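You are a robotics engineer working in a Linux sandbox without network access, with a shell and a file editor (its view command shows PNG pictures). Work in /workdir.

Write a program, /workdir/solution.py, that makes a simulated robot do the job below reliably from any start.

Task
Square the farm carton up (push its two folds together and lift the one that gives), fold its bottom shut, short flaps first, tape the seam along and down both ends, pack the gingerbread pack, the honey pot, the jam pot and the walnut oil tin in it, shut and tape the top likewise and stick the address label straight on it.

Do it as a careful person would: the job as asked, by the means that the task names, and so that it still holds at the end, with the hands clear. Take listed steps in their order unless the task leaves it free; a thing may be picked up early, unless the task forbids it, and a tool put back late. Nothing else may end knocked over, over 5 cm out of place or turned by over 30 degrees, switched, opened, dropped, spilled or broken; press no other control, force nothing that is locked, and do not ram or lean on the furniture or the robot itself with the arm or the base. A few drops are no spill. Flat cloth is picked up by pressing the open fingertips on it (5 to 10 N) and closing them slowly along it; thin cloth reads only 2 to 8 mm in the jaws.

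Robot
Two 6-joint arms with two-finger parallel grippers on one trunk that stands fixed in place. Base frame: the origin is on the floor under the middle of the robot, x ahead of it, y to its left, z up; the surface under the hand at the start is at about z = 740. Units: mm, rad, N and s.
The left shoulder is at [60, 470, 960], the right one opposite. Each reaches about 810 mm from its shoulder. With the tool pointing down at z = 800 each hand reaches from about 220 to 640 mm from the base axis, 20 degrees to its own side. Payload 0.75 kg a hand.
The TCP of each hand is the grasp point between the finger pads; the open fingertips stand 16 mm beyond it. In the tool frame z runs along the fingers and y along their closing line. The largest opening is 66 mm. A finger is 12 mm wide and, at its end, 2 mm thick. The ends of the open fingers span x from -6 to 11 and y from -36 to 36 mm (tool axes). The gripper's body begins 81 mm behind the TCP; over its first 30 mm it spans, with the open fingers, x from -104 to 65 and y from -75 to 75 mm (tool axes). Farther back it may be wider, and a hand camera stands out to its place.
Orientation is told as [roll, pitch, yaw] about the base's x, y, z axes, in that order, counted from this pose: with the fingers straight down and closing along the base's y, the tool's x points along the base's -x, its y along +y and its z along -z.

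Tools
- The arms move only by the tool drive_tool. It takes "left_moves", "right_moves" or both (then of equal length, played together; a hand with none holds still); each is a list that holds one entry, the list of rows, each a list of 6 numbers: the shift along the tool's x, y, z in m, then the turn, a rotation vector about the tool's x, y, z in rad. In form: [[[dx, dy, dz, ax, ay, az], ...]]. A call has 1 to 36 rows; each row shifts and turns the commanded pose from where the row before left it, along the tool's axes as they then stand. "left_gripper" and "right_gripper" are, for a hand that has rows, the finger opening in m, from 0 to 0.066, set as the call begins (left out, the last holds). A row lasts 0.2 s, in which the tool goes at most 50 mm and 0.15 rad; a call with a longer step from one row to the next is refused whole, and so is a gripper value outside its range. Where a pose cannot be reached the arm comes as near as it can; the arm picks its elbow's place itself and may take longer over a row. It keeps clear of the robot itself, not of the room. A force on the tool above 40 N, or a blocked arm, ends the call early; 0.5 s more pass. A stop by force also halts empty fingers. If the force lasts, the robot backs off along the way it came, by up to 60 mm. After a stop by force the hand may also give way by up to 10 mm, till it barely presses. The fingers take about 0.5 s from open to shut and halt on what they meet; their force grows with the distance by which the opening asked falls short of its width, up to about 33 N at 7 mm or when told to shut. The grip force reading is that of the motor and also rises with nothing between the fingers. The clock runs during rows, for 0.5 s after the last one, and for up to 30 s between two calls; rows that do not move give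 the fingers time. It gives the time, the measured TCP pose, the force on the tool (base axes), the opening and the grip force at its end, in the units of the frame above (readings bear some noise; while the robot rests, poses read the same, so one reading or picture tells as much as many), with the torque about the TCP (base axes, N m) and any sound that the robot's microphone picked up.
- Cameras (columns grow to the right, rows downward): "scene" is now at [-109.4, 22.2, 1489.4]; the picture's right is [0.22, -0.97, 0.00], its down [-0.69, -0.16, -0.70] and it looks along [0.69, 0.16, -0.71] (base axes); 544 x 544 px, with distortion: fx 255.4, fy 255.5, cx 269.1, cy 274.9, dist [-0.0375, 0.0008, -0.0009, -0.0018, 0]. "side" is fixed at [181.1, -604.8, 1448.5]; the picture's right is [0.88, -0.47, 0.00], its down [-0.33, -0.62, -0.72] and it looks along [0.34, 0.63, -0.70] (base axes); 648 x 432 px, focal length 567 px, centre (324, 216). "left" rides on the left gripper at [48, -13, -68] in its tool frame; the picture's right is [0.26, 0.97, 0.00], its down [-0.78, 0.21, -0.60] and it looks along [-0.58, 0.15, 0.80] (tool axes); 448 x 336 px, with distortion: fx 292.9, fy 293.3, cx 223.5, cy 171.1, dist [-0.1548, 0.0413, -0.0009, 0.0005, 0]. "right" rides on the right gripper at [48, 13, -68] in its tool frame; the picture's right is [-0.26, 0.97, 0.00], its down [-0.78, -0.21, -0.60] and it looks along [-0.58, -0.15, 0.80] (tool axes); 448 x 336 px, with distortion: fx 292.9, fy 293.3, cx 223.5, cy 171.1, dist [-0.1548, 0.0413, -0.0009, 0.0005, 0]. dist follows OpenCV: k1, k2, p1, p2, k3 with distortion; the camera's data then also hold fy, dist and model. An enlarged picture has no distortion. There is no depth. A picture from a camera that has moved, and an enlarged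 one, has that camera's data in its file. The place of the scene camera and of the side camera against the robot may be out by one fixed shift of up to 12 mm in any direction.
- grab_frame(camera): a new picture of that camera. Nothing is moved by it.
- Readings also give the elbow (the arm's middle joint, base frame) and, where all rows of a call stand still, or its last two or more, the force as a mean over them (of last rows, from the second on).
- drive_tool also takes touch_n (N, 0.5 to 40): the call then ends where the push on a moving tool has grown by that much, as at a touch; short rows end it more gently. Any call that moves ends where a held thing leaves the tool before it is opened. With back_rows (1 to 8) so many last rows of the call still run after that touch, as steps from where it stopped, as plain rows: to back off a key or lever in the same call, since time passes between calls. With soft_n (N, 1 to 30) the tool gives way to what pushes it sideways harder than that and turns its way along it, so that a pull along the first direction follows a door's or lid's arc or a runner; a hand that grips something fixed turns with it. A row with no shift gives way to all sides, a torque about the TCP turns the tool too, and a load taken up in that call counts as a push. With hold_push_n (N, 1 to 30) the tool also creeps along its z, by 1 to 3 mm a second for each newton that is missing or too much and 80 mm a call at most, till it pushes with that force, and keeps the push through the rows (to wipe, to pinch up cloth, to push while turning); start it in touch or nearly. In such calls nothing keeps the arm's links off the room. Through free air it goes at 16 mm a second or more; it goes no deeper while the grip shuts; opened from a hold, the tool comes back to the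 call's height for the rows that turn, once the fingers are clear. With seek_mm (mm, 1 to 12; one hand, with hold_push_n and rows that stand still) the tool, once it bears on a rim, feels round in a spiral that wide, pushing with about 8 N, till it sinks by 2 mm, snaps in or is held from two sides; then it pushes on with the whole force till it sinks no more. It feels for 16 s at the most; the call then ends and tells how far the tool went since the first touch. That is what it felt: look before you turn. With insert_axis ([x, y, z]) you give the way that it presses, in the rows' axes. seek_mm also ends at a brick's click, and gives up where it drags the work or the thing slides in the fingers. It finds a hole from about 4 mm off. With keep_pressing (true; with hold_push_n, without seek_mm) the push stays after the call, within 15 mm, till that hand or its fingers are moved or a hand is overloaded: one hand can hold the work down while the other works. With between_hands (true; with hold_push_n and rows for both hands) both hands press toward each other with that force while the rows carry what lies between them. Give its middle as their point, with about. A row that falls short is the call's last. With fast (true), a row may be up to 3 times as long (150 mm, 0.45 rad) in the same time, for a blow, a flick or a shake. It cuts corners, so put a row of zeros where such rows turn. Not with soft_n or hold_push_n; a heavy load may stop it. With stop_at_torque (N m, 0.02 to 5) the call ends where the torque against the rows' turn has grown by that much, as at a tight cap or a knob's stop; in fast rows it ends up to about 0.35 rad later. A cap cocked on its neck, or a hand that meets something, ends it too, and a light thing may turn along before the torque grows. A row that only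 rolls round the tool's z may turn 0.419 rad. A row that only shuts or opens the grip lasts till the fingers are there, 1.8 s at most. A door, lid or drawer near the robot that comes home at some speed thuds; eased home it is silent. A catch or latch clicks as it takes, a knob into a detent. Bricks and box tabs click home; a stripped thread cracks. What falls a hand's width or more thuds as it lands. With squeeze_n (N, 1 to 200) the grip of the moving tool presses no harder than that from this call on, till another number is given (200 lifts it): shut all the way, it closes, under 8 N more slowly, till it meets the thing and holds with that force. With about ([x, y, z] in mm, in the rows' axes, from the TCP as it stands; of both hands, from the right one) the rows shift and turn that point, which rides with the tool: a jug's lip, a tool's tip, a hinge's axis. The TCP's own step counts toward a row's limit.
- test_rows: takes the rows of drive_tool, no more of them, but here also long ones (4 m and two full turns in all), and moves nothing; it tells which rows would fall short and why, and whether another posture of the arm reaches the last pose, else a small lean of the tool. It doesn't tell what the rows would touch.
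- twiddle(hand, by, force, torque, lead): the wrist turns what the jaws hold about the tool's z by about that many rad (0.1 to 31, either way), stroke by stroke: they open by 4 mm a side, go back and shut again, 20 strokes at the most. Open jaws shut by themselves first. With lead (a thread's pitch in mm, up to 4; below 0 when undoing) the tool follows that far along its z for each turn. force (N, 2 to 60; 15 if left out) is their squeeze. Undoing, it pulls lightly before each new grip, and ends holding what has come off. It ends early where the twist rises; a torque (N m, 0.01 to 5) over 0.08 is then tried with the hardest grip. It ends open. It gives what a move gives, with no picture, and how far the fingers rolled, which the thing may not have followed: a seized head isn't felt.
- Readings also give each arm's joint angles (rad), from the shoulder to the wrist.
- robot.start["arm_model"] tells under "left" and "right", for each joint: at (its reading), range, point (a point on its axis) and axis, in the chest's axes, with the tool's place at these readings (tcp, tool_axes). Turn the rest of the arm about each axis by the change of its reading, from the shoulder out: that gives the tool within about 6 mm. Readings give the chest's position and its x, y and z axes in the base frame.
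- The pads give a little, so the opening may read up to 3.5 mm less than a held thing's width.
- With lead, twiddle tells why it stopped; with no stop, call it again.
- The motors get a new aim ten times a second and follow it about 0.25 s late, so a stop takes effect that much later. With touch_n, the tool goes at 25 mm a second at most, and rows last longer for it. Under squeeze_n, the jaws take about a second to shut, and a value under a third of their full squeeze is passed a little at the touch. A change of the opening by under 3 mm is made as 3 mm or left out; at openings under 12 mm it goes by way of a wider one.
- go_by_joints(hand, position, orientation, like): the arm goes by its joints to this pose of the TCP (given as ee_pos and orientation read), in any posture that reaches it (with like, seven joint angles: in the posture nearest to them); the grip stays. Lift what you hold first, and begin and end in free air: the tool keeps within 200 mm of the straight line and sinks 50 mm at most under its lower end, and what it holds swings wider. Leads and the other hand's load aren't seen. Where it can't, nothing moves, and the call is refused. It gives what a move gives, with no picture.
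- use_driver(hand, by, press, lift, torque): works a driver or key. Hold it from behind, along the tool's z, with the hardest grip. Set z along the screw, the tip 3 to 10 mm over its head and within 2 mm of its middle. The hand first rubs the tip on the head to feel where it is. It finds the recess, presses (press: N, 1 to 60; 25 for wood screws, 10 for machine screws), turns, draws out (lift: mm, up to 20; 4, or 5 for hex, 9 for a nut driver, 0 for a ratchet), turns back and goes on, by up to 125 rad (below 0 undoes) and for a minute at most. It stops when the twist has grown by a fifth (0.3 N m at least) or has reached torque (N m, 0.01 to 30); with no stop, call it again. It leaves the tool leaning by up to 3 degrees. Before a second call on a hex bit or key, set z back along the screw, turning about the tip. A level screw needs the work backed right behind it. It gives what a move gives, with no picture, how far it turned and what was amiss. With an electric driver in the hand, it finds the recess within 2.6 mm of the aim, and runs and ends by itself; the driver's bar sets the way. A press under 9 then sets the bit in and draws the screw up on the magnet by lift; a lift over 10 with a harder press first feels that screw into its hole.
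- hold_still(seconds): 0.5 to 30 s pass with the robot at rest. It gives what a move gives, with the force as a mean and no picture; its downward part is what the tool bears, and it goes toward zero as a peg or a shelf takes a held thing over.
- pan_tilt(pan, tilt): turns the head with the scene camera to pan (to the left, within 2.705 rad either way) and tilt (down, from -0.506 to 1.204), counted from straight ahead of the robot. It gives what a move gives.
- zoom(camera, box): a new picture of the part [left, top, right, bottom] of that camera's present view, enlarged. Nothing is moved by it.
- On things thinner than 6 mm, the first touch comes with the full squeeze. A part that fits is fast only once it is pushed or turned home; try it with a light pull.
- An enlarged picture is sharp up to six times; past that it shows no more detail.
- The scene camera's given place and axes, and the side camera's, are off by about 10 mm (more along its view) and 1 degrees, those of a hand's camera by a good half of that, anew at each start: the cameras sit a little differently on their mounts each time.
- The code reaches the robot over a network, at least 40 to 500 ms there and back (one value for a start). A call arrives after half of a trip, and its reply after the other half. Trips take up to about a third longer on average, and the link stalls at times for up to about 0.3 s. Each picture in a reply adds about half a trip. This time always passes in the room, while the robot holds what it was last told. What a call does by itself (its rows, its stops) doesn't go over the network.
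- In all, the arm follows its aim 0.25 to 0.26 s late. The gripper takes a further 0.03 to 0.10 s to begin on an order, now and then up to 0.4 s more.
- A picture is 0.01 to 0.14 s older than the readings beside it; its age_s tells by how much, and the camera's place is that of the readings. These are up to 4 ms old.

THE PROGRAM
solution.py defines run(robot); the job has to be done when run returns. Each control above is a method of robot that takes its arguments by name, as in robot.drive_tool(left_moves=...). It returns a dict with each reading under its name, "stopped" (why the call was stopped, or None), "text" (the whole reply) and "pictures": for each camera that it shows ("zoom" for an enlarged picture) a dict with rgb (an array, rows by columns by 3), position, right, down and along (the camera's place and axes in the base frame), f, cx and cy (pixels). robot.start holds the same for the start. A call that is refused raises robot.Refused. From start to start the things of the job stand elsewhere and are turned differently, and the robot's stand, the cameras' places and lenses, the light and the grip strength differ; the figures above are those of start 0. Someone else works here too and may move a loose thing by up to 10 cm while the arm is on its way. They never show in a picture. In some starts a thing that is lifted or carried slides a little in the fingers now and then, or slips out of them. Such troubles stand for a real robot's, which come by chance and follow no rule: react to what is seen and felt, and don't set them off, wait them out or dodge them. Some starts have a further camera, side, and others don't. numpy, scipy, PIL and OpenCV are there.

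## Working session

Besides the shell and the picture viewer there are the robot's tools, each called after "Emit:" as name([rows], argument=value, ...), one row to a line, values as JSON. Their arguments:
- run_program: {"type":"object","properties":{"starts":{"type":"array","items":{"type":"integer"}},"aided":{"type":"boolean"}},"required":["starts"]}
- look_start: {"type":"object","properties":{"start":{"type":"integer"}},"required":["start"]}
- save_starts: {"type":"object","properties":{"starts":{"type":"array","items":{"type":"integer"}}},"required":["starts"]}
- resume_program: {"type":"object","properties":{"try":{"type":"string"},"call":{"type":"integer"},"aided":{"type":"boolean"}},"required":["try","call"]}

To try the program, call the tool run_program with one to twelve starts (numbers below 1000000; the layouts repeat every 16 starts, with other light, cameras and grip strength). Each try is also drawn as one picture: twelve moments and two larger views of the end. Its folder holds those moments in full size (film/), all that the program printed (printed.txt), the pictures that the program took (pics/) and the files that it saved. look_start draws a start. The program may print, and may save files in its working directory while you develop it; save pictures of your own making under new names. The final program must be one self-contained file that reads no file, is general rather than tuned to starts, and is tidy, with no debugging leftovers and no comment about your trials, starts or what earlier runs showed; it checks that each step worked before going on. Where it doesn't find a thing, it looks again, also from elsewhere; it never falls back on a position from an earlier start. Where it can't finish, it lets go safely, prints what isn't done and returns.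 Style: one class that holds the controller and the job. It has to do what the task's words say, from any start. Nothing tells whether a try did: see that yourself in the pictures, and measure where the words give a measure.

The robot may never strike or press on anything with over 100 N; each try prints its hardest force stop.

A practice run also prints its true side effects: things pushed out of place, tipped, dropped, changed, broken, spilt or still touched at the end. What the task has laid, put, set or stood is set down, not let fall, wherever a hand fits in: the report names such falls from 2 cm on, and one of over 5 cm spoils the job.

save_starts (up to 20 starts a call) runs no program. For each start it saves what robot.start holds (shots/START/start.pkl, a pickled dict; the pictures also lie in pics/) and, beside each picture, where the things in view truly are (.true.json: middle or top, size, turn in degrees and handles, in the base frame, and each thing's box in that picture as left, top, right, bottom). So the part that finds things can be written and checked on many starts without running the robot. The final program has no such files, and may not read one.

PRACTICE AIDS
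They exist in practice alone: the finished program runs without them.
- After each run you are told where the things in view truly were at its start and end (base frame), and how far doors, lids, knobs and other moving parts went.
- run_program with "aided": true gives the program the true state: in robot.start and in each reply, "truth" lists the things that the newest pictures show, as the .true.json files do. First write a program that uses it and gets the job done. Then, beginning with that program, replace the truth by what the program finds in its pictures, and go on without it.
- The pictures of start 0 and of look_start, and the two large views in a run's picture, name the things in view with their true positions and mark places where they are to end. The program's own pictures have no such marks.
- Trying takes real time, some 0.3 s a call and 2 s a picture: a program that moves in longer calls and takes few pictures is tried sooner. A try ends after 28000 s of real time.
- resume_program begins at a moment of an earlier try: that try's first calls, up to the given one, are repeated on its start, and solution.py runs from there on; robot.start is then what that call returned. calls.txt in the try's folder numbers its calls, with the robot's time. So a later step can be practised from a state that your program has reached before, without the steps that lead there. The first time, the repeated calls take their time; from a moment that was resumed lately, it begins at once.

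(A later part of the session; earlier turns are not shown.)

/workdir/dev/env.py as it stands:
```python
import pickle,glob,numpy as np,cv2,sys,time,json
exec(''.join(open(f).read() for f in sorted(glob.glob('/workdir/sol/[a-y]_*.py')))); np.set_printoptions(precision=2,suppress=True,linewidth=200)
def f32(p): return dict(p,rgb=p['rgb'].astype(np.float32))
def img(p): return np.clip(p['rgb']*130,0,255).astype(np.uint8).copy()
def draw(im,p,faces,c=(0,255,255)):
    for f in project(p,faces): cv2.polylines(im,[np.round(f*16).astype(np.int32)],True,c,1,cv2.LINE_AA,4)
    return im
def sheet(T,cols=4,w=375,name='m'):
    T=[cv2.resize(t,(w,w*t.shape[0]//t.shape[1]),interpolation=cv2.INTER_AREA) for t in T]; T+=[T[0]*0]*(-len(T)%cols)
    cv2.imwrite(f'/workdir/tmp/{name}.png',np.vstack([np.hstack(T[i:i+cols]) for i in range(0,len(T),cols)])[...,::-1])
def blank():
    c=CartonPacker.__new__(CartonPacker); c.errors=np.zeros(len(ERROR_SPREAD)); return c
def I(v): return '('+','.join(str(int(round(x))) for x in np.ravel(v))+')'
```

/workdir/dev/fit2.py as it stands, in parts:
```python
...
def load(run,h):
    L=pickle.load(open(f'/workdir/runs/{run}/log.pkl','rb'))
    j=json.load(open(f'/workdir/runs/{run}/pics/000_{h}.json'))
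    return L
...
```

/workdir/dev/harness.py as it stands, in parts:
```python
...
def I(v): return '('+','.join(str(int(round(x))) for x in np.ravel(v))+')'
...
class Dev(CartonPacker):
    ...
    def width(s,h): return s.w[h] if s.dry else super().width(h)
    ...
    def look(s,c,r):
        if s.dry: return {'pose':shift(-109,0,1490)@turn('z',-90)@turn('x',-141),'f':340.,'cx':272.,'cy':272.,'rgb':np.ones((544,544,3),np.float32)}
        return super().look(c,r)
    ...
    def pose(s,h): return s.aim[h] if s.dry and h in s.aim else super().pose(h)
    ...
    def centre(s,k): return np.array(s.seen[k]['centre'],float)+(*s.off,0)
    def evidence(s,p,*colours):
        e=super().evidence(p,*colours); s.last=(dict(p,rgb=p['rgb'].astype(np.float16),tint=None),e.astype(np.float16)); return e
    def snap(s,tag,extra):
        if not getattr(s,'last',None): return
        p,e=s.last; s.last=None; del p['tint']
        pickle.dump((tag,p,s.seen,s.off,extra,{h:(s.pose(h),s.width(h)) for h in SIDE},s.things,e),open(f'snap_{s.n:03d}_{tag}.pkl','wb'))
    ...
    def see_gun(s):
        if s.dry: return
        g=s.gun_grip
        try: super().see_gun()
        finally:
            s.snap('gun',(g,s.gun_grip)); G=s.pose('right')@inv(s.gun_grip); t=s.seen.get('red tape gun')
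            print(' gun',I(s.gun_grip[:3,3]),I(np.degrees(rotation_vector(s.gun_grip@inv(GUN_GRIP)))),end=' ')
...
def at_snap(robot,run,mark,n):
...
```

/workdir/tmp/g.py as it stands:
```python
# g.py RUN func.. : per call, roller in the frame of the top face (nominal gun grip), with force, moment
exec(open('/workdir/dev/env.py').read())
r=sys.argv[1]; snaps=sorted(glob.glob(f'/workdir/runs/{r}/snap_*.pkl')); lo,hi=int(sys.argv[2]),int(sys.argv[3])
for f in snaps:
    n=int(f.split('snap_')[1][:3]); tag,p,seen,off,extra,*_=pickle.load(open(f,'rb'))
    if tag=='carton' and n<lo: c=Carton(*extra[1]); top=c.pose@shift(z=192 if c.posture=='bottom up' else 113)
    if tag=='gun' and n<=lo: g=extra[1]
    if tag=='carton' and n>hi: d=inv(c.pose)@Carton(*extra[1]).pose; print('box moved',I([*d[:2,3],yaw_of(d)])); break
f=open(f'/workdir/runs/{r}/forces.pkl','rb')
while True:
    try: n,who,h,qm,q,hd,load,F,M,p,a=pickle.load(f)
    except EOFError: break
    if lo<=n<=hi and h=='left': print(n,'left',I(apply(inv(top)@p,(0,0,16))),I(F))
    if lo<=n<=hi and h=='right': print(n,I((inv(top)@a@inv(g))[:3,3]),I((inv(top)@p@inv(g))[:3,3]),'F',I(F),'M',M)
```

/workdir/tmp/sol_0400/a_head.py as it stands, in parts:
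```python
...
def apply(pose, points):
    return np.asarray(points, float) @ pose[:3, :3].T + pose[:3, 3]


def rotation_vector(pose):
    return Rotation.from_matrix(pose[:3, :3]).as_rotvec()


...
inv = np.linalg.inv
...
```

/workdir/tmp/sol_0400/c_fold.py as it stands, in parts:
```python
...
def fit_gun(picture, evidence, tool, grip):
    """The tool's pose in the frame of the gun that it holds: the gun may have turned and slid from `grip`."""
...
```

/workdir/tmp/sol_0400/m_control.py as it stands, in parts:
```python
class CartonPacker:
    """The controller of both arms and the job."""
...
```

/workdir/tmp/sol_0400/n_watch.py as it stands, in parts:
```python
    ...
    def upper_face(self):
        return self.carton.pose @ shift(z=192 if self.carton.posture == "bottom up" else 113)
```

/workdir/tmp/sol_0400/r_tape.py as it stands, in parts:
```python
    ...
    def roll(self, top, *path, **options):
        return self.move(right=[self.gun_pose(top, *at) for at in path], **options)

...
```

```bash
cd /workdir; python3 - <<'E'
exec(open('/workdir/dev/env.py').read())
T=[]
for r,ns in (('38',(478,533,589,644)),('32',(594,650,760)),('40',(296,))):
    for n in ns:
        tag,p,seen,off,extra,*_=pickle.load(open(f'runs/122_start{r}/snap_{n}_carton.pkl','rb')); im=img(f32(p))[110:470,90:450].copy(); cv2.putText(im,f'{r} {n}',(5,20),0,0.6,(255,255,0),2); T.append(im)
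sheet(T,4,300)
E
python3 tmp/g.py 122_start38 450 466; python3 tmp/g.py 122_start32 566 583
```

```text
box moved (2,-1,0)
450 (135,0,-36) (135,0,-35) F (-3,0,-2) M [0.05, -0.11, -0.19]
451 (97,0,-31) (109,-5,-31) F (-1,-3,-2) M [-0.33, -0.41, 0.2]
452 (88,0,-27) (104,-4,-29) F (-9,-6,-8) M [-0.15, -1.07, -0.21]
453 (88,0,1) (85,8,16) F (-8,-3,1) M [0.14, 0.02, -0.2]
454 (-15,0,1) (-12,3,15) F (7,6,6) M [-0.1, 0.18, 0.15]
455 left (-84,-1,31) (-2,6,-8)
456 left (-38,49,3) (1,-2,17)
457 (-5,0,42) (-8,-1,41) F (6,9,0) M [-0.14, 0.37, 0.04]
458 (0,0,42) (-2,0,40) F (0,-9,-7) M [0.16, 0.27, 0.24]
459 (10,0,-12) (19,3,3) F (1,2,6) M [-0.1, -0.41, 0.33]
460 (-105,0,-12) (-100,1,-2) F (4,-8,-1) M [-0.08, -0.3, 0.35]
461 (-140,0,-17) (-142,0,-17) F (1,0,-1) M [0.11, 0.21, 0.07]
462 (-105,0,-9) (-110,2,-12) F (-7,10,-6) M [0.22, 0.45, -0.33]
463 (-98,0,-1) (-108,2,-7) F (-1,2,-1) M [0.2, 1.04, 0.23]
464 (-93,0,7) (-104,2,0) F (-1,0,0) M [0.19, 1.09, 0.29]
465 (-86,0,-26) (-98,2,-34) F (-9,9,-6) M [0.27, 0.75, -0.38]
466 (-100,0,110) (-100,0,110) F (-1,2,-8) M [0.01, 0.14, -0.27]
box moved (3,-1,0)
566 (135,0,20) (132,0,20) F (-12,-8,-8) M [0.2, 0.04, -0.12]
567 (135,0,-36) (134,1,-34) F (-13,-9,-6) M [0.01, -0.08, -0.13]
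568 (97,0,-31) (116,-4,-29) F (-6,-7,-5) M [-0.13, -1.01, -0.11]
569 (88,0,1) (85,7,14) F (-9,-7,1) M [0.0, 0.23, -0.17]
570 (-15,0,1) (-11,4,13) F (8,8,2) M [-0.14, 0.14, 0.15]
571 left (-83,-2,30) (0,0,-5)
572 left (-38,50,1) (-3,8,18)
573 (-5,0,42) (-7,0,40) F (7,11,-2) M [-0.16, 0.34, 0.07]
574 (0,0,42) (-3,1,41) F (0,-9,-4) M [0.1, 0.35, 0.19]
575 (10,0,-12) (21,4,7) F (0,1,7) M [-0.24, -0.58, 0.18]
576 (-105,0,-12) (-99,3,1) F (3,-8,2) M [-0.1, -0.47, 0.21]
577 (-140,0,-17) (-141,1,-16) F (-1,0,0) M [0.08, 0.26, -0.15]
578 (-104,0,-9) (-113,3,-14) F (-7,10,-8) M [0.18, 0.63, -0.26]
579 (-98,0,-1) (-107,2,-6) F (-2,-3,0) M [0.13, 1.08, 0.14]
580 (-92,0,7) (-103,3,3) F (-1,-1,-1) M [0.09, 1.11, 0.1]
581 (-87,0,16) (-98,1,9) F (-1,-6,0) M [0.13, 1.15, 0.12]
582 (-80,0,-17) (-90,4,-22) F (-6,0,-1) M [0.26, 0.73, -0.32]
583 (-100,0,110) (-101,0,107) F (0,1,-8) M [0.02, 0.15, -0.21]
```

View /workdir/tmp/m.png

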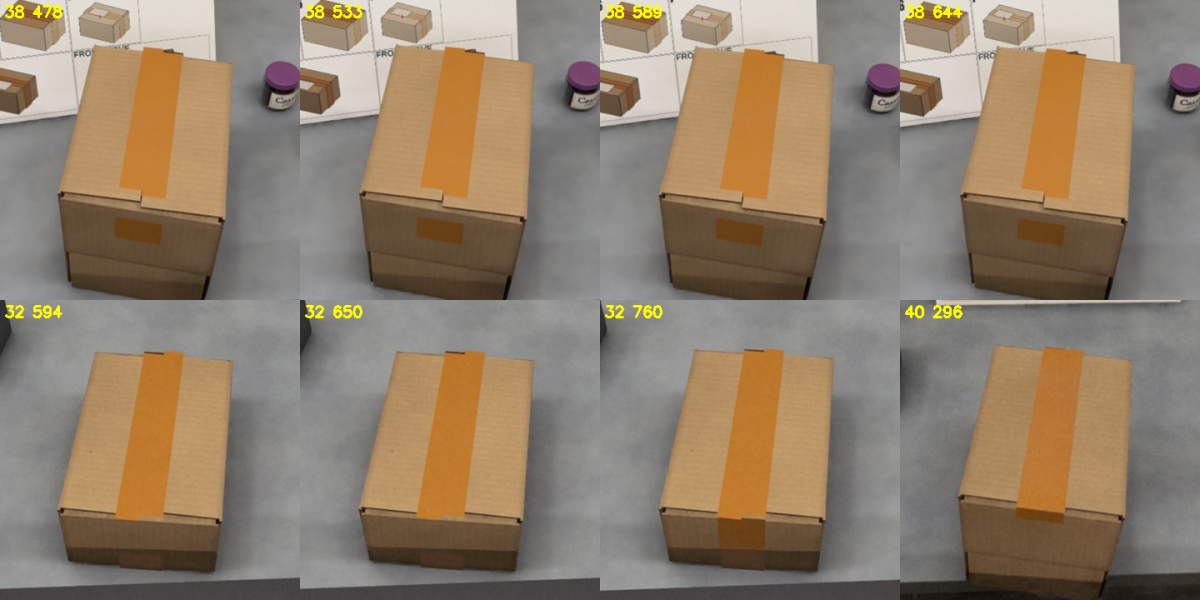

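```bash
cd /workdir; cat >> dev/harness.py <<'E'
def gun_probe(d,top):
    def r(*p,**k):
        d.heard.clear(); d.roll(top,*p,**dict(dict(step=6,wait=1),**k)); h=[x[7:] for x in d.heard]
        if d.dry: return h
        g=d.gun_grip; F,M=d.reading['right_wrist_force'],d.reading['right_moment']; CartonPacker.see_gun(d); g2,d.gun_grip=d.gun_grip,g; T=inv(top)@d.pose('right')
        print(p[-1],'est',I((T@inv(g))[:3,3]),'seen',I((T@inv(g2))[:3,3]),'rot',I(np.degrees(rotation_vector(g@inv(g2)))),'grip',I(g2[:3,3]),'F',I(F),'M',M[1],'w',d.width('right'),h); return h
    return r
E
dev/b 6 <<'E'
@safely
def run(robot):
    d=at_snap(robot,'122_start38','folded',458); top=d.upper_face(); r=gun_probe(d,top)
    r((10,25,38)); r((10,8,38)); r((10,-12,38))
    for x in (-40,-80,-105): r((x,-12,38))
    r((-122,-8,36)); r((-140,-8,32)); r((-140,-17,32))
    for t in (0,3,6,9): r((-111,-17,32,t))
    r((-109,-35,35,10)); r((-109,-50,38,10))
E
```

```text
dry ok
```

Emit:
resume_program(try="122_start38", call=458, aided=true)

```text
start 38: the program ran to its end; ended at 777 s after 2 calls; force stops 4, the hardest at 44 N; side effects: fp carton back bottom is still touched; fp gun is still touched; fp gun does not stay where it was left; picture: runs/123_start38/film.png
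truly, at the start (base frame, mm): farm carton middle [339.0, 80.0, 742.0], turned -99.0 degrees; gingerbread pack middle [251.0, 327.0, 761.0], turned -13.0 degrees; farm carton inside top [290.0, 88.0, 823.0], turned -99.0 degrees; honey pot middle [218.0, -236.0, 769.0], turned 55.0 degrees; jam pot middle [384.0, -225.0, 769.0], turned -70.0 degrees; walnut oil tin middle [313.0, 449.0, 774.0], turned -149.0 degrees; address label middle [383.0, 306.0, 815.0], turned -75.0 degrees; farm carton back wall middle [314.0, -78.0, 751.0], turned to 178.0 degrees (shut 90.0, open 0.0); farm carton back top flap middle [409.0, -93.0, 751.0], turned to 0.0 degrees (shut 90.0, open 0.0); farm carton back bottom flap middle [219.0, -62.0, 751.0], turned to 0.0 degrees (shut 90.0, open 0.0); farm carton front top flap middle [434.0, 65.0, 742.0], turned to 0.0 degrees (shut 90.0, open 0.0); farm carton left wall middle [344.0, 110.0, 748.0], turned to 2.0 degrees (shut 90.0, open 0.0); farm carton left top flap middle [435.0, 95.0, 748.0], turned to 0.0 degrees (shut 90.0, open 0.0); farm carton front bottom flap middle [244.0, 95.0, 742.0], turned to 0.0 degrees (shut 90.0, open 0.0); farm carton left bottom flap middle [252.0, 125.0, 748.0], turned to 0.0 degrees (shut 90.0, open 0.0); label feeder middle [415.0, 315.0, 777.0], turned -75.0 degrees
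truly, at the end (base frame, mm): farm carton middle [324.0, -150.0, 876.0], turned -12.0 degrees; gingerbread pack middle [251.0, 327.0, 761.0], turned -13.0 degrees; farm carton inside top [341.0, -70.0, 926.0], turned -12.0 degrees; honey pot middle [291.0, -507.0, 769.0], turned 55.0 degrees; jam pot middle [544.0, -281.0, 769.0], turned -70.0 degrees; walnut oil tin middle [313.0, 449.0, 774.0], turned -149.0 degrees; address label middle [369.0, 338.0, 815.0], turned -93.0 degrees; farm carton back bottom flap middle [356.0, -31.0, 932.0], turned to 90.3 degrees (shut 90.0, open 0.0); red tape gun middle [275.0, -52.0, 1079.0], turned -16.0 degrees; farm carton left bottom flap middle [274.0, -57.0, 928.0], turned to 90.0 degrees (shut 90.0, open 0.0); farm carton back wall middle [364.0, 9.0, 876.0], turned to 92.4 degrees (shut 90.0, open 0.0); farm carton front bottom flap middle [332.0, -110.0, 932.0], turned to 90.0 degrees (shut 90.0, open 0.0); farm carton left wall middle [235.0, -47.0, 876.0], turned to 87.6 degrees (shut 90.0, open 0.0); farm carton back top flap middle [365.0, 11.0, 780.0], turned to -2.9 degrees (shut 90.0, open 0.0); farm carton left top flap middle [234.0, -47.0, 784.0], turned to -0.8 degrees (shut 90.0, open 0.0); farm carton front top flap middle [324.0, -147.0, 780.0], turned to 4.3 degrees (shut 90.0, open 0.0)
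truly, parts that move: farm carton back wall turns from 90 (shut) to 0 (open) degrees: 178 at the start, 48.5 to 178 on the way, 92.4 at the end; farm carton back top flap turns from 90 (shut) to 0 (open) degrees: 0 at the start, -9.7 to 13.4 on the way, -2.9 at the end; farm carton back bottom flap turns from 90 (shut) to 0 (open) degrees: 0 at the start, -19.8 to 90.3 on the way, 90.3 at the end; farm carton front top flap turns from 90 (shut) to 0 (open) degrees: 0 at the start, -1 to 10.4 on the way, 4.3 at the end; farm carton left wall turns from 90 (shut) to 0 (open) degrees: 2 at the start, 2 to 131.5 on the way, 87.6 at the end; farm carton left top flap turns from 90 (shut) to 0 (open) degrees: 0 at the start, -9.6 to 0 on the way, -0.8 at the end; farm carton front bottom flap turns from 90 (shut) to 0 (open) degrees: 0 at the start, -9 to 90.3 on the way, 90 at the end; farm carton left bottom flap turns from 90 (shut) to 0 (open) degrees: 0 at the start, -21.1 to 116.6 on the way, 90 at the end
EXC Stopped("the tape gun isn't seen in the hand") [('run', 2048), ('r', 2042), ('see_gun', 920)]
```

```bash
cd /workdir; python3 - <<'E'
s=open('dev/harness.py').read()
s=s.replace("CartonPacker.see_gun(d); g2,d.gun_grip=d.gun_grip,g;","pic=d.look(apply(d.pose('right')@inv(g),(-110,30,0)),170); g2,m=fit_gun(pic,d.evidence(pic,'red','tape'),d.pose('right'),g); d.snap('probe',(g,g2,top)); t=d.seen.get('red tape gun');")
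s=s.replace("'w',d.width('right'),h)","'w',d.width('right'),'%.2f'%m,t and I(apply(inv(d.pose('right')@inv(g)),d.centre('red tape gun'))),h)")
open('dev/harness.py','w').write(s)
E
dev/b 6 -r
```

```text
dry ok
```

Emit:
resume_program(try="122_start38", call=458, aided=true)

```text
start 38: the program ran to its end; ended at 808 s after 30 calls; force stops 0; side effects: fp carton back bottom is still touched; fp gun is still touched; picture: runs/124_start38/film.png
truly, at the start (base frame, mm): farm carton middle [339.0, 80.0, 742.0], turned -99.0 degrees; gingerbread pack middle [251.0, 327.0, 761.0], turned -13.0 degrees; farm carton inside top [290.0, 88.0, 823.0], turned -99.0 degrees; honey pot middle [218.0, -236.0, 769.0], turned 55.0 degrees; jam pot middle [384.0, -225.0, 769.0], turned -70.0 degrees; walnut oil tin middle [313.0, 449.0, 774.0], turned -149.0 degrees; address label middle [383.0, 306.0, 815.0], turned -75.0 degrees; farm carton back wall middle [314.0, -78.0, 751.0], turned to 178.0 degrees (shut 90.0, open 0.0); farm carton back top flap middle [409.0, -93.0, 751.0], turned to 0.0 degrees (shut 90.0, open 0.0); farm carton back bottom flap middle [219.0, -62.0, 751.0], turned to 0.0 degrees (shut 90.0, open 0.0); farm carton front top flap middle [434.0, 65.0, 742.0], turned to 0.0 degrees (shut 90.0, open 0.0); farm carton left wall middle [344.0, 110.0, 748.0], turned to 2.0 degrees (shut 90.0, open 0.0); farm carton left top flap middle [435.0, 95.0, 748.0], turned to 0.0 degrees (shut 90.0, open 0.0); farm carton front bottom flap middle [244.0, 95.0, 742.0], turned to 0.0 degrees (shut 90.0, open 0.0); farm carton left bottom flap middle [252.0, 125.0, 748.0], turned to 0.0 degrees (shut 90.0, open 0.0); label feeder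 middle [415.0, 315.0, 777.0], turned -75.0 degrees
truly, at the end (base frame, mm): farm carton middle [324.0, -150.0, 876.0], turned -12.0 degrees; gingerbread pack middle [251.0, 327.0, 761.0], turned -13.0 degrees; farm carton inside top [341.0, -70.0, 926.0], turned -12.0 degrees; honey pot middle [291.0, -507.0, 769.0], turned 55.0 degrees; jam pot middle [544.0, -281.0, 769.0], turned -70.0 degrees; walnut oil tin middle [313.0, 449.0, 774.0], turned -149.0 degrees; address label middle [369.0, 338.0, 815.0], turned -93.0 degrees; farm carton back bottom flap middle [356.0, -31.0, 932.0], turned to 90.3 degrees (shut 90.0, open 0.0); farm carton left bottom flap middle [275.0, -57.0, 928.0], turned to 90.0 degrees (shut 90.0, open 0.0); red tape gun middle [148.0, -31.0, 1000.0], turned -21.0 degrees; farm carton back wall middle [365.0, 9.0, 876.0], turned to 92.4 degrees (shut 90.0, open 0.0); farm carton front bottom flap middle [333.0, -110.0, 932.0], turned to 90.0 degrees (shut 90.0, open 0.0); farm carton left wall middle [235.0, -47.0, 876.0], turned to 87.6 degrees (shut 90.0, open 0.0); farm carton right bottom flap middle [414.0, -84.0, 928.0], turned to 90.0 degrees (shut 90.0, open 0.0); farm carton back top flap middle [365.0, 11.0, 780.0], turned to -2.6 degrees (shut 90.0, open 0.0); farm carton right wall middle [454.0, -93.0, 876.0], turned to 87.6 degrees (shut 90.0, open 0.0)
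truly, parts that move: farm carton back wall turns from 90 (shut) to 0 (open) degrees: 178 at the start, 92.4 to 178 on the way, 92.4 at the end; farm carton back top flap turns from 90 (shut) to 0 (open) degrees: 0 at the start, -2.9 to 0 on the way, -2.6 at the end; farm carton back bottom flap turns from 90 (shut) to 0 (open) degrees: 0 at the start, 0 to 90.3 on the way, 90.3 at the end; farm carton front top flap turns from 90 (shut) to 0 (open) degrees: 0 at the start, 0 to 0 on the way, 0 at the end; farm carton left wall turns from 90 (shut) to 0 (open) degrees: 2 at the start, 2 to 87.6 on the way, 87.6 at the end; farm carton left top flap turns from 90 (shut) to 0 (open) degrees: 0 at the start, -0.8 to 0 on the way, -0.8 at the end; farm carton front bottom flap turns from 90 (shut) to 0 (open) degrees: 0 at the start, 0 to 90.1 on the way, 90 at the end; farm carton left bottom flap turns from 90 (shut) to 0 (open) degrees: 0 at the start, 0 to 90 on the way, 90 at the end
(10, 25, 38) est (10,1,23) seen (-17,-6,35) rot (0,-2,-3) grip (-161,33,-13) F (-1,1,1) M 0.25 w 21.8 0.28 (-140,50,1) []
(10, 8, 38) est (14,3,16) seen (-11,-6,24) rot (0,-2,-3) grip (-165,33,-12) F (-2,1,4) M -0.36 w 21.8 0.38 (-140,50,2) ['rip']
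(10, -12, 38) est (17,4,3) seen (8,-9,17) rot (0,-4,2) grip (-172,33,-10) F (0,1,6) M -0.41 w 22.4 0.42 (-143,54,2) ['rip']
(-40, -12, 38) est (-33,2,-2) seen (-34,-6,14) rot (0,-3,4) grip (-177,33,-8) F (2,-7,-2) M -0.28 w 22.7 0.48 (-144,55,2) ['rip']
(-80, -12, 38) est (-74,2,-2) seen (-68,-6,13) rot (0,-3,5) grip (-182,33,-8) F (3,-7,-2) M -0.34 w 22.7 0.55 (-144,56,2) ['rip, rip']
(-105, -12, 38) est (-100,1,-2) seen (-88,-8,33) rot (0,-4,12) grip (-175,33,-7) F (3,-8,-2) M -0.27 w 22.7 0.57 (-145,56,2) ['rip']
(-122, -8, 36) est (-119,1,-3) seen (-78,-14,56) rot (1,-6,21) grip (-191,33,-7) F (3,-8,-3) M 0.05 w 22.7 0.59 (-144,55,2) []
(-140, -8, 32) est (-141,2,-10) seen (-80,-28,107) rot (3,-8,39) grip (-203,33,-8) F (4,-7,-3) M 0.51 w 21.8 0.55 (-141,49,3) []
(-140, -17, 32) est (-141,-1,-19) seen (-102,-25,132) rot (4,-8,50) grip (-182,33,-7) F (0,1,1) M 0.47 w 21.8 0.52 (-140,49,3) []
(-111, -17, 32, 0) est (-116,1,-20) seen (-56,-23,27) rot (1,-7,19) grip (-215,33,-7) F (-5,10,-6) M 0.39 w 22.1 0.59 (-139,47,4) []
(-111, -17, 32, 3) est (-109,0,-14) seen (-57,-28,32) rot (1,-8,18) grip (-214,33,-8) F (0,0,0) M 0.81 w 22.4 0.57 (-139,45,5) []
(-111, -17, 32, 6) est (-107,1,-9) seen (-58,-31,34) rot (1,-9,17) grip (-214,33,-9) F (-1,2,0) M 0.98 w 22.4 0.58 (-140,43,6) []
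(-111, -17, 32, 9) est (-103,3,-1) seen (-59,-37,39) rot (1,-11,15) grip (-214,33,-9) F (-2,1,0) M 1.07 w 23.2 0.57 (-139,40,8) []
(-109, -35, 35, 10) est (-99,4,-18) seen (-49,-36,23) rot (2,-11,16) grip (-218,33,-8) F (-6,2,0) M 0.71 w 23.8 0.56 (-139,39,9) ['snap, rip']
(-109, -50, 38, 10) est (-97,4,-35) seen (-39,-37,10) rot (2,-12,18) grip (-222,33,-6) F (-7,10,-7) M 0.68 w 23.8 0.55 (-139,39,9) []
```

```bash
cd /workdir; ls; wc -l sol/*.py; cat sol/r_tape.py
```

```text
dev
pics
runs
shots
sol
solution.py
start0
tmp
  201 sol/a_head.py
  117 sol/b_see.py
  120 sol/c_find.py
   72 sol/c_fold.py
   51 sol/d_room.py
  193 sol/m_control.py
   86 sol/n_calibrate.py
   83 sol/n_watch.py
  239 sol/o_clear.py
  274 sol/p_square.py
  161 sol/r_tape.py
  122 sol/s_pack.py
   92 sol/t_label.py
   46 sol/y_job.py
 1857 total

    # ---------------------------------------------------------------- the tape gun

    def gun_handle(self, lay, raised=0.0):
        """The hand at the front end of the handle; the gun is raised from its `lay` by this angle about its nose."""
        nose = lay @ GUN_ROLLER @ shift(*GUN_NOSE) @ turn("y", raised)
        return place(*apply(nose, np.subtract(GUN_GRASP, GUN_NOSE)), yaw_of(lay)) @ turn("y", -GUN_TILT) @ DOWN

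    def lift_gun(self, lay, squeeze):
        """Held not too firmly, the gun tips in the fingers as it rises, till its handle rests against the hand."""
        self.move(right=self.gun_handle(lay), step=12)
        self.grip(right=0, wait=6, squeeze_n=squeeze)
        del self.things["tape gun"]
        self.load["right"], self.gun_grip, self.put_back["right"] = GUN_LOAD, GUN_GRIP, self.lay_gun_down
        self.move(right=[self.gun_handle(lay, raised) for raised in range(0, 29, 4)], step=14, wait=2)
        self.grip(right=0, squeeze_n=200)
        self.move(right=shift(z=90) @ self.aim["right"], step=20)
        self.see_gun()

    def take_gun(self):
        """Takes the gun; again if it has been moved, has slid in the fingers or hasn't tipped all the way."""
        squeeze = 24
        for _ in range(6):
            last_seen = self.things["tape gun"]
            lay = self.find("tape gun")
            if distance(lay, last_seen) > 20:
                self.gun_home = lay
            self.swing("right", shift(z=HOVER) @ self.gun_handle(lay), USUAL_POSTURE)
            self.move(right=shift(z=60) @ self.gun_handle(lay), grip={"right": 50})
            if not self.lies_still("tape gun"):
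                self.rise("right", TABLE + 200)
                self.park("right")
                continue
            with suppress(Stopped):
                self.lift_gun(lay, squeeze)
                if np.degrees(rotation_vector(self.gun_grip @ inv(GUN_GRIP)))[1] > 10:
                    squeeze -= 4
                elif distance(self.gun_grip, GUN_GRIP) < 23:
                    self.put_back["right"] = self.put_gun_back
                    return
            self.lay_gun_down()
        raise Failed("the tape gun can't be picked up")

    def gun_pose(self, top, x, z, steep, twist=0.0, y=0.0):
        """The tool pose with the roller at (x, z) over the seam and the gun raised by `steep`.

        The gun gives in the fingers, so it is pressed on a wall by a twist of the hand about the grip.
        """
        grip = shift(*self.gun_grip[:3, 3])
        return (top @ shift(x, y, z) @ turn("y", steep) @ turn("x", 90)
                @ grip @ turn("z", twist) @ inv(grip) @ self.gun_grip)

    def roll(self, top, *path, **options):
        return self.move(right=[self.gun_pose(top, *at) for at in path], **options)

    def press_on_wall(self, top, at, twists):
        """Presses the roller on a wall, harder till the tape is heard to take. Gives the last twist, and if it took."""
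        self.heard.clear()
        for twist in twists:
            self.roll(top, (*at, twist), step=6, wait=1)
            if any("rip" in sound for sound in self.heard):
                return twist, True
        return twist, False

    def start_tape(self, top):
        """Sticks the tape's end on the far wall and rolls up over the edge."""
        self.roll(top, (135, -36, 88), step=12)
        twist, taken = self.press_on_wall(top, (120, -36, 90), range(-7, -23, -3))
        self.roll(top, (120, -2, 90, twist - 1), (86, 22, 84), (72, 22, 82), (66, 1, 80), (88, 1, 80), step=6)
        return taken

    def lay_tape(self, top):
        """Rolls along the seam and down the near wall. The aim lies inside the carton."""
        self.roll(top, (-15, 1, 80), step=8)
        self.move(left=self.seam_pose(top, 30), step=12)
        self.move(left=[self.flap_pose(top, 1, -75, 90, 20, 35), self.flap_pose(top, 1, -40, 90, 28, 25),
                        self.flap_pose(top, 1, -40, 90, 28, -12)], grip={"left": 0}, step=14)
        self.roll(top, (-12, 38, 78), (-5, 42, 68), step=12)
        self.flip_wrist("right", inv(self.gun_grip)[:3, 3], self.gun_pose(top, 0, 42, 38), (1.5, -0.2, 2, 1.9, -0.5, 0.4))
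        self.roll(top, (10, 25, 38), (10, -12, 38), step=6)
        self.roll(top, (-105, -12, 38), step=8)
        self.roll(top, (-122, -8, 36), (-140, -8, 32), (-140, -17, 32), step=6, wait=1)
        twist, _ = self.press_on_wall(top, (-111, -17, 32), range(3, 13, 3))
        self.roll(top, (-109, -50, 38, twist + 1), step=5, wait=1)
        self.roll(top, (-132, -36, 38), (-150, -12, 38), (-160, 60, 38), (-100, 110, 45), step=14)

    def lay_gun_down(self):
        """Lays the gun in its place, nose first, unless it has already left the fingers."""
        def handle(raised=0.0, z=0.0):
            return shift(z=z + np.clip(self.gun_grip[2, 3] + 10, 0, 12)) @ self.gun_handle(self.gun_home, raised)

        for _ in range(3):
            with suppress(Stopped):
                if "tape gun" not in self.things and self.holds_something("right"):
                    self.move(right=handle(31, 90))
                    self.move(right=handle(31, 20), step=18)
                    self.move(right=[handle(raised) for raised in range(31, 0, -5)] + [handle()], step=9, wait=1)
                break
        self.load["right"], self.things["tape gun"] = NO_LOAD, self.gun_home
        self.put_back.pop("right", None)
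        self.grip(right=50, squeeze_n=200)
        self.rise("right", max(self.aim["right"][2, 3] + 30, TABLE + 200))
        self.park("right")
        self.find("tape gun")

    def put_gun_back(self):
        self.rise("right", self.aim["right"][2, 3] + self.upper_face()[2, 3] + 70
                  - (self.aim["right"] @ inv(self.gun_grip))[2, 3])
        self.flip_wrist("right", (0, 0, 0), place(330, -330, 1120, 45) @ turn("y", -10) @ DOWN, (0.5, -0.5, 2, 0, 1, 0))
        self.lay_gun_down()

    def tidy_gun(self):
        for _ in range(2):
            lay = self.things["tape gun"]
            if distance(lay, self.gun_home) > 35 or abs(wrap(yaw_of(lay) - yaw_of(self.gun_home))) > 20:
                self.take_gun()
                self.lay_gun_down()

    def tape_lies(self):
        """Whether tape is seen all along the seam and down the near wall; it is more strongly coloured than card."""
        top = self.upper_face()
        picture = self.look(top[:3, 3], 170)

        def strength(x0, x1, z0, z1, y):
            return np.median(sample(tint(picture)[..., 1], project(picture, apply(top, lattice(x0, x1, y - 12, y + 12, z0, z1, 4)))))

        stretches = [(x, x + 32, 0, 0) for x in range(-96, 96, 32)] + [(-LONG - 2, -LONG - 2, -30, -12)]
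        return all(strength(*stretch, 0) > 0.12 + min(strength(*stretch, y) for y in (-52, 52)) for stretch in stretches)

    def tape(self, top):
        """Tapes the upper face, which the left hand keeps shut. False if the tape didn't take on the far wall."""
        self.take_gun()
        rise = 932 - top[2, 3]
        self.roll(top, (160, 40 + 0.6 * rise, 45, 0, -260), (150, 25 + 0.3 * rise, 70, 0, -140), (135, 25, 80, 0, -70),
                  step=25, wait=1)
        self.see_gun()
        self.roll(top, (135, 20, 80), step=16)
        taken = self.start_tape(top)
        self.lay_tape(top)
        self.put_gun_back()
        self.move(left=[shift(z=40) @ self.aim["left"], shift(y=200, z=100) @ self.aim["left"]])
        self.park("left")
        return taken

    def seal(self, shut):
        """Shuts the upper face by `shut` and tapes it; again, if the tape isn't all there or doesn't hold."""
        spot = TAPE_SPOT if self.carton.posture == "bottom up" else BOX_SPOT
        for _ in range(4):
            try:
                shut(self.upper_face())
                self.see_carton(flaps=SHUT)
                taken = self.tape(self.upper_face())
            except Stopped:
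                taken = False
                self.back_off()
            self.see_carton(*(self.carton._replace(flaps=flaps) for flaps in SPRUNG), flaps=SHUT)
            if taken and self.carton.flaps == SHUT and self.tape_lies():
                return self.tidy_gun()
            self.slide_carton(spot)
            shut = self.shut_long_flaps_again
        raise Failed("the tape doesn't hold")
```

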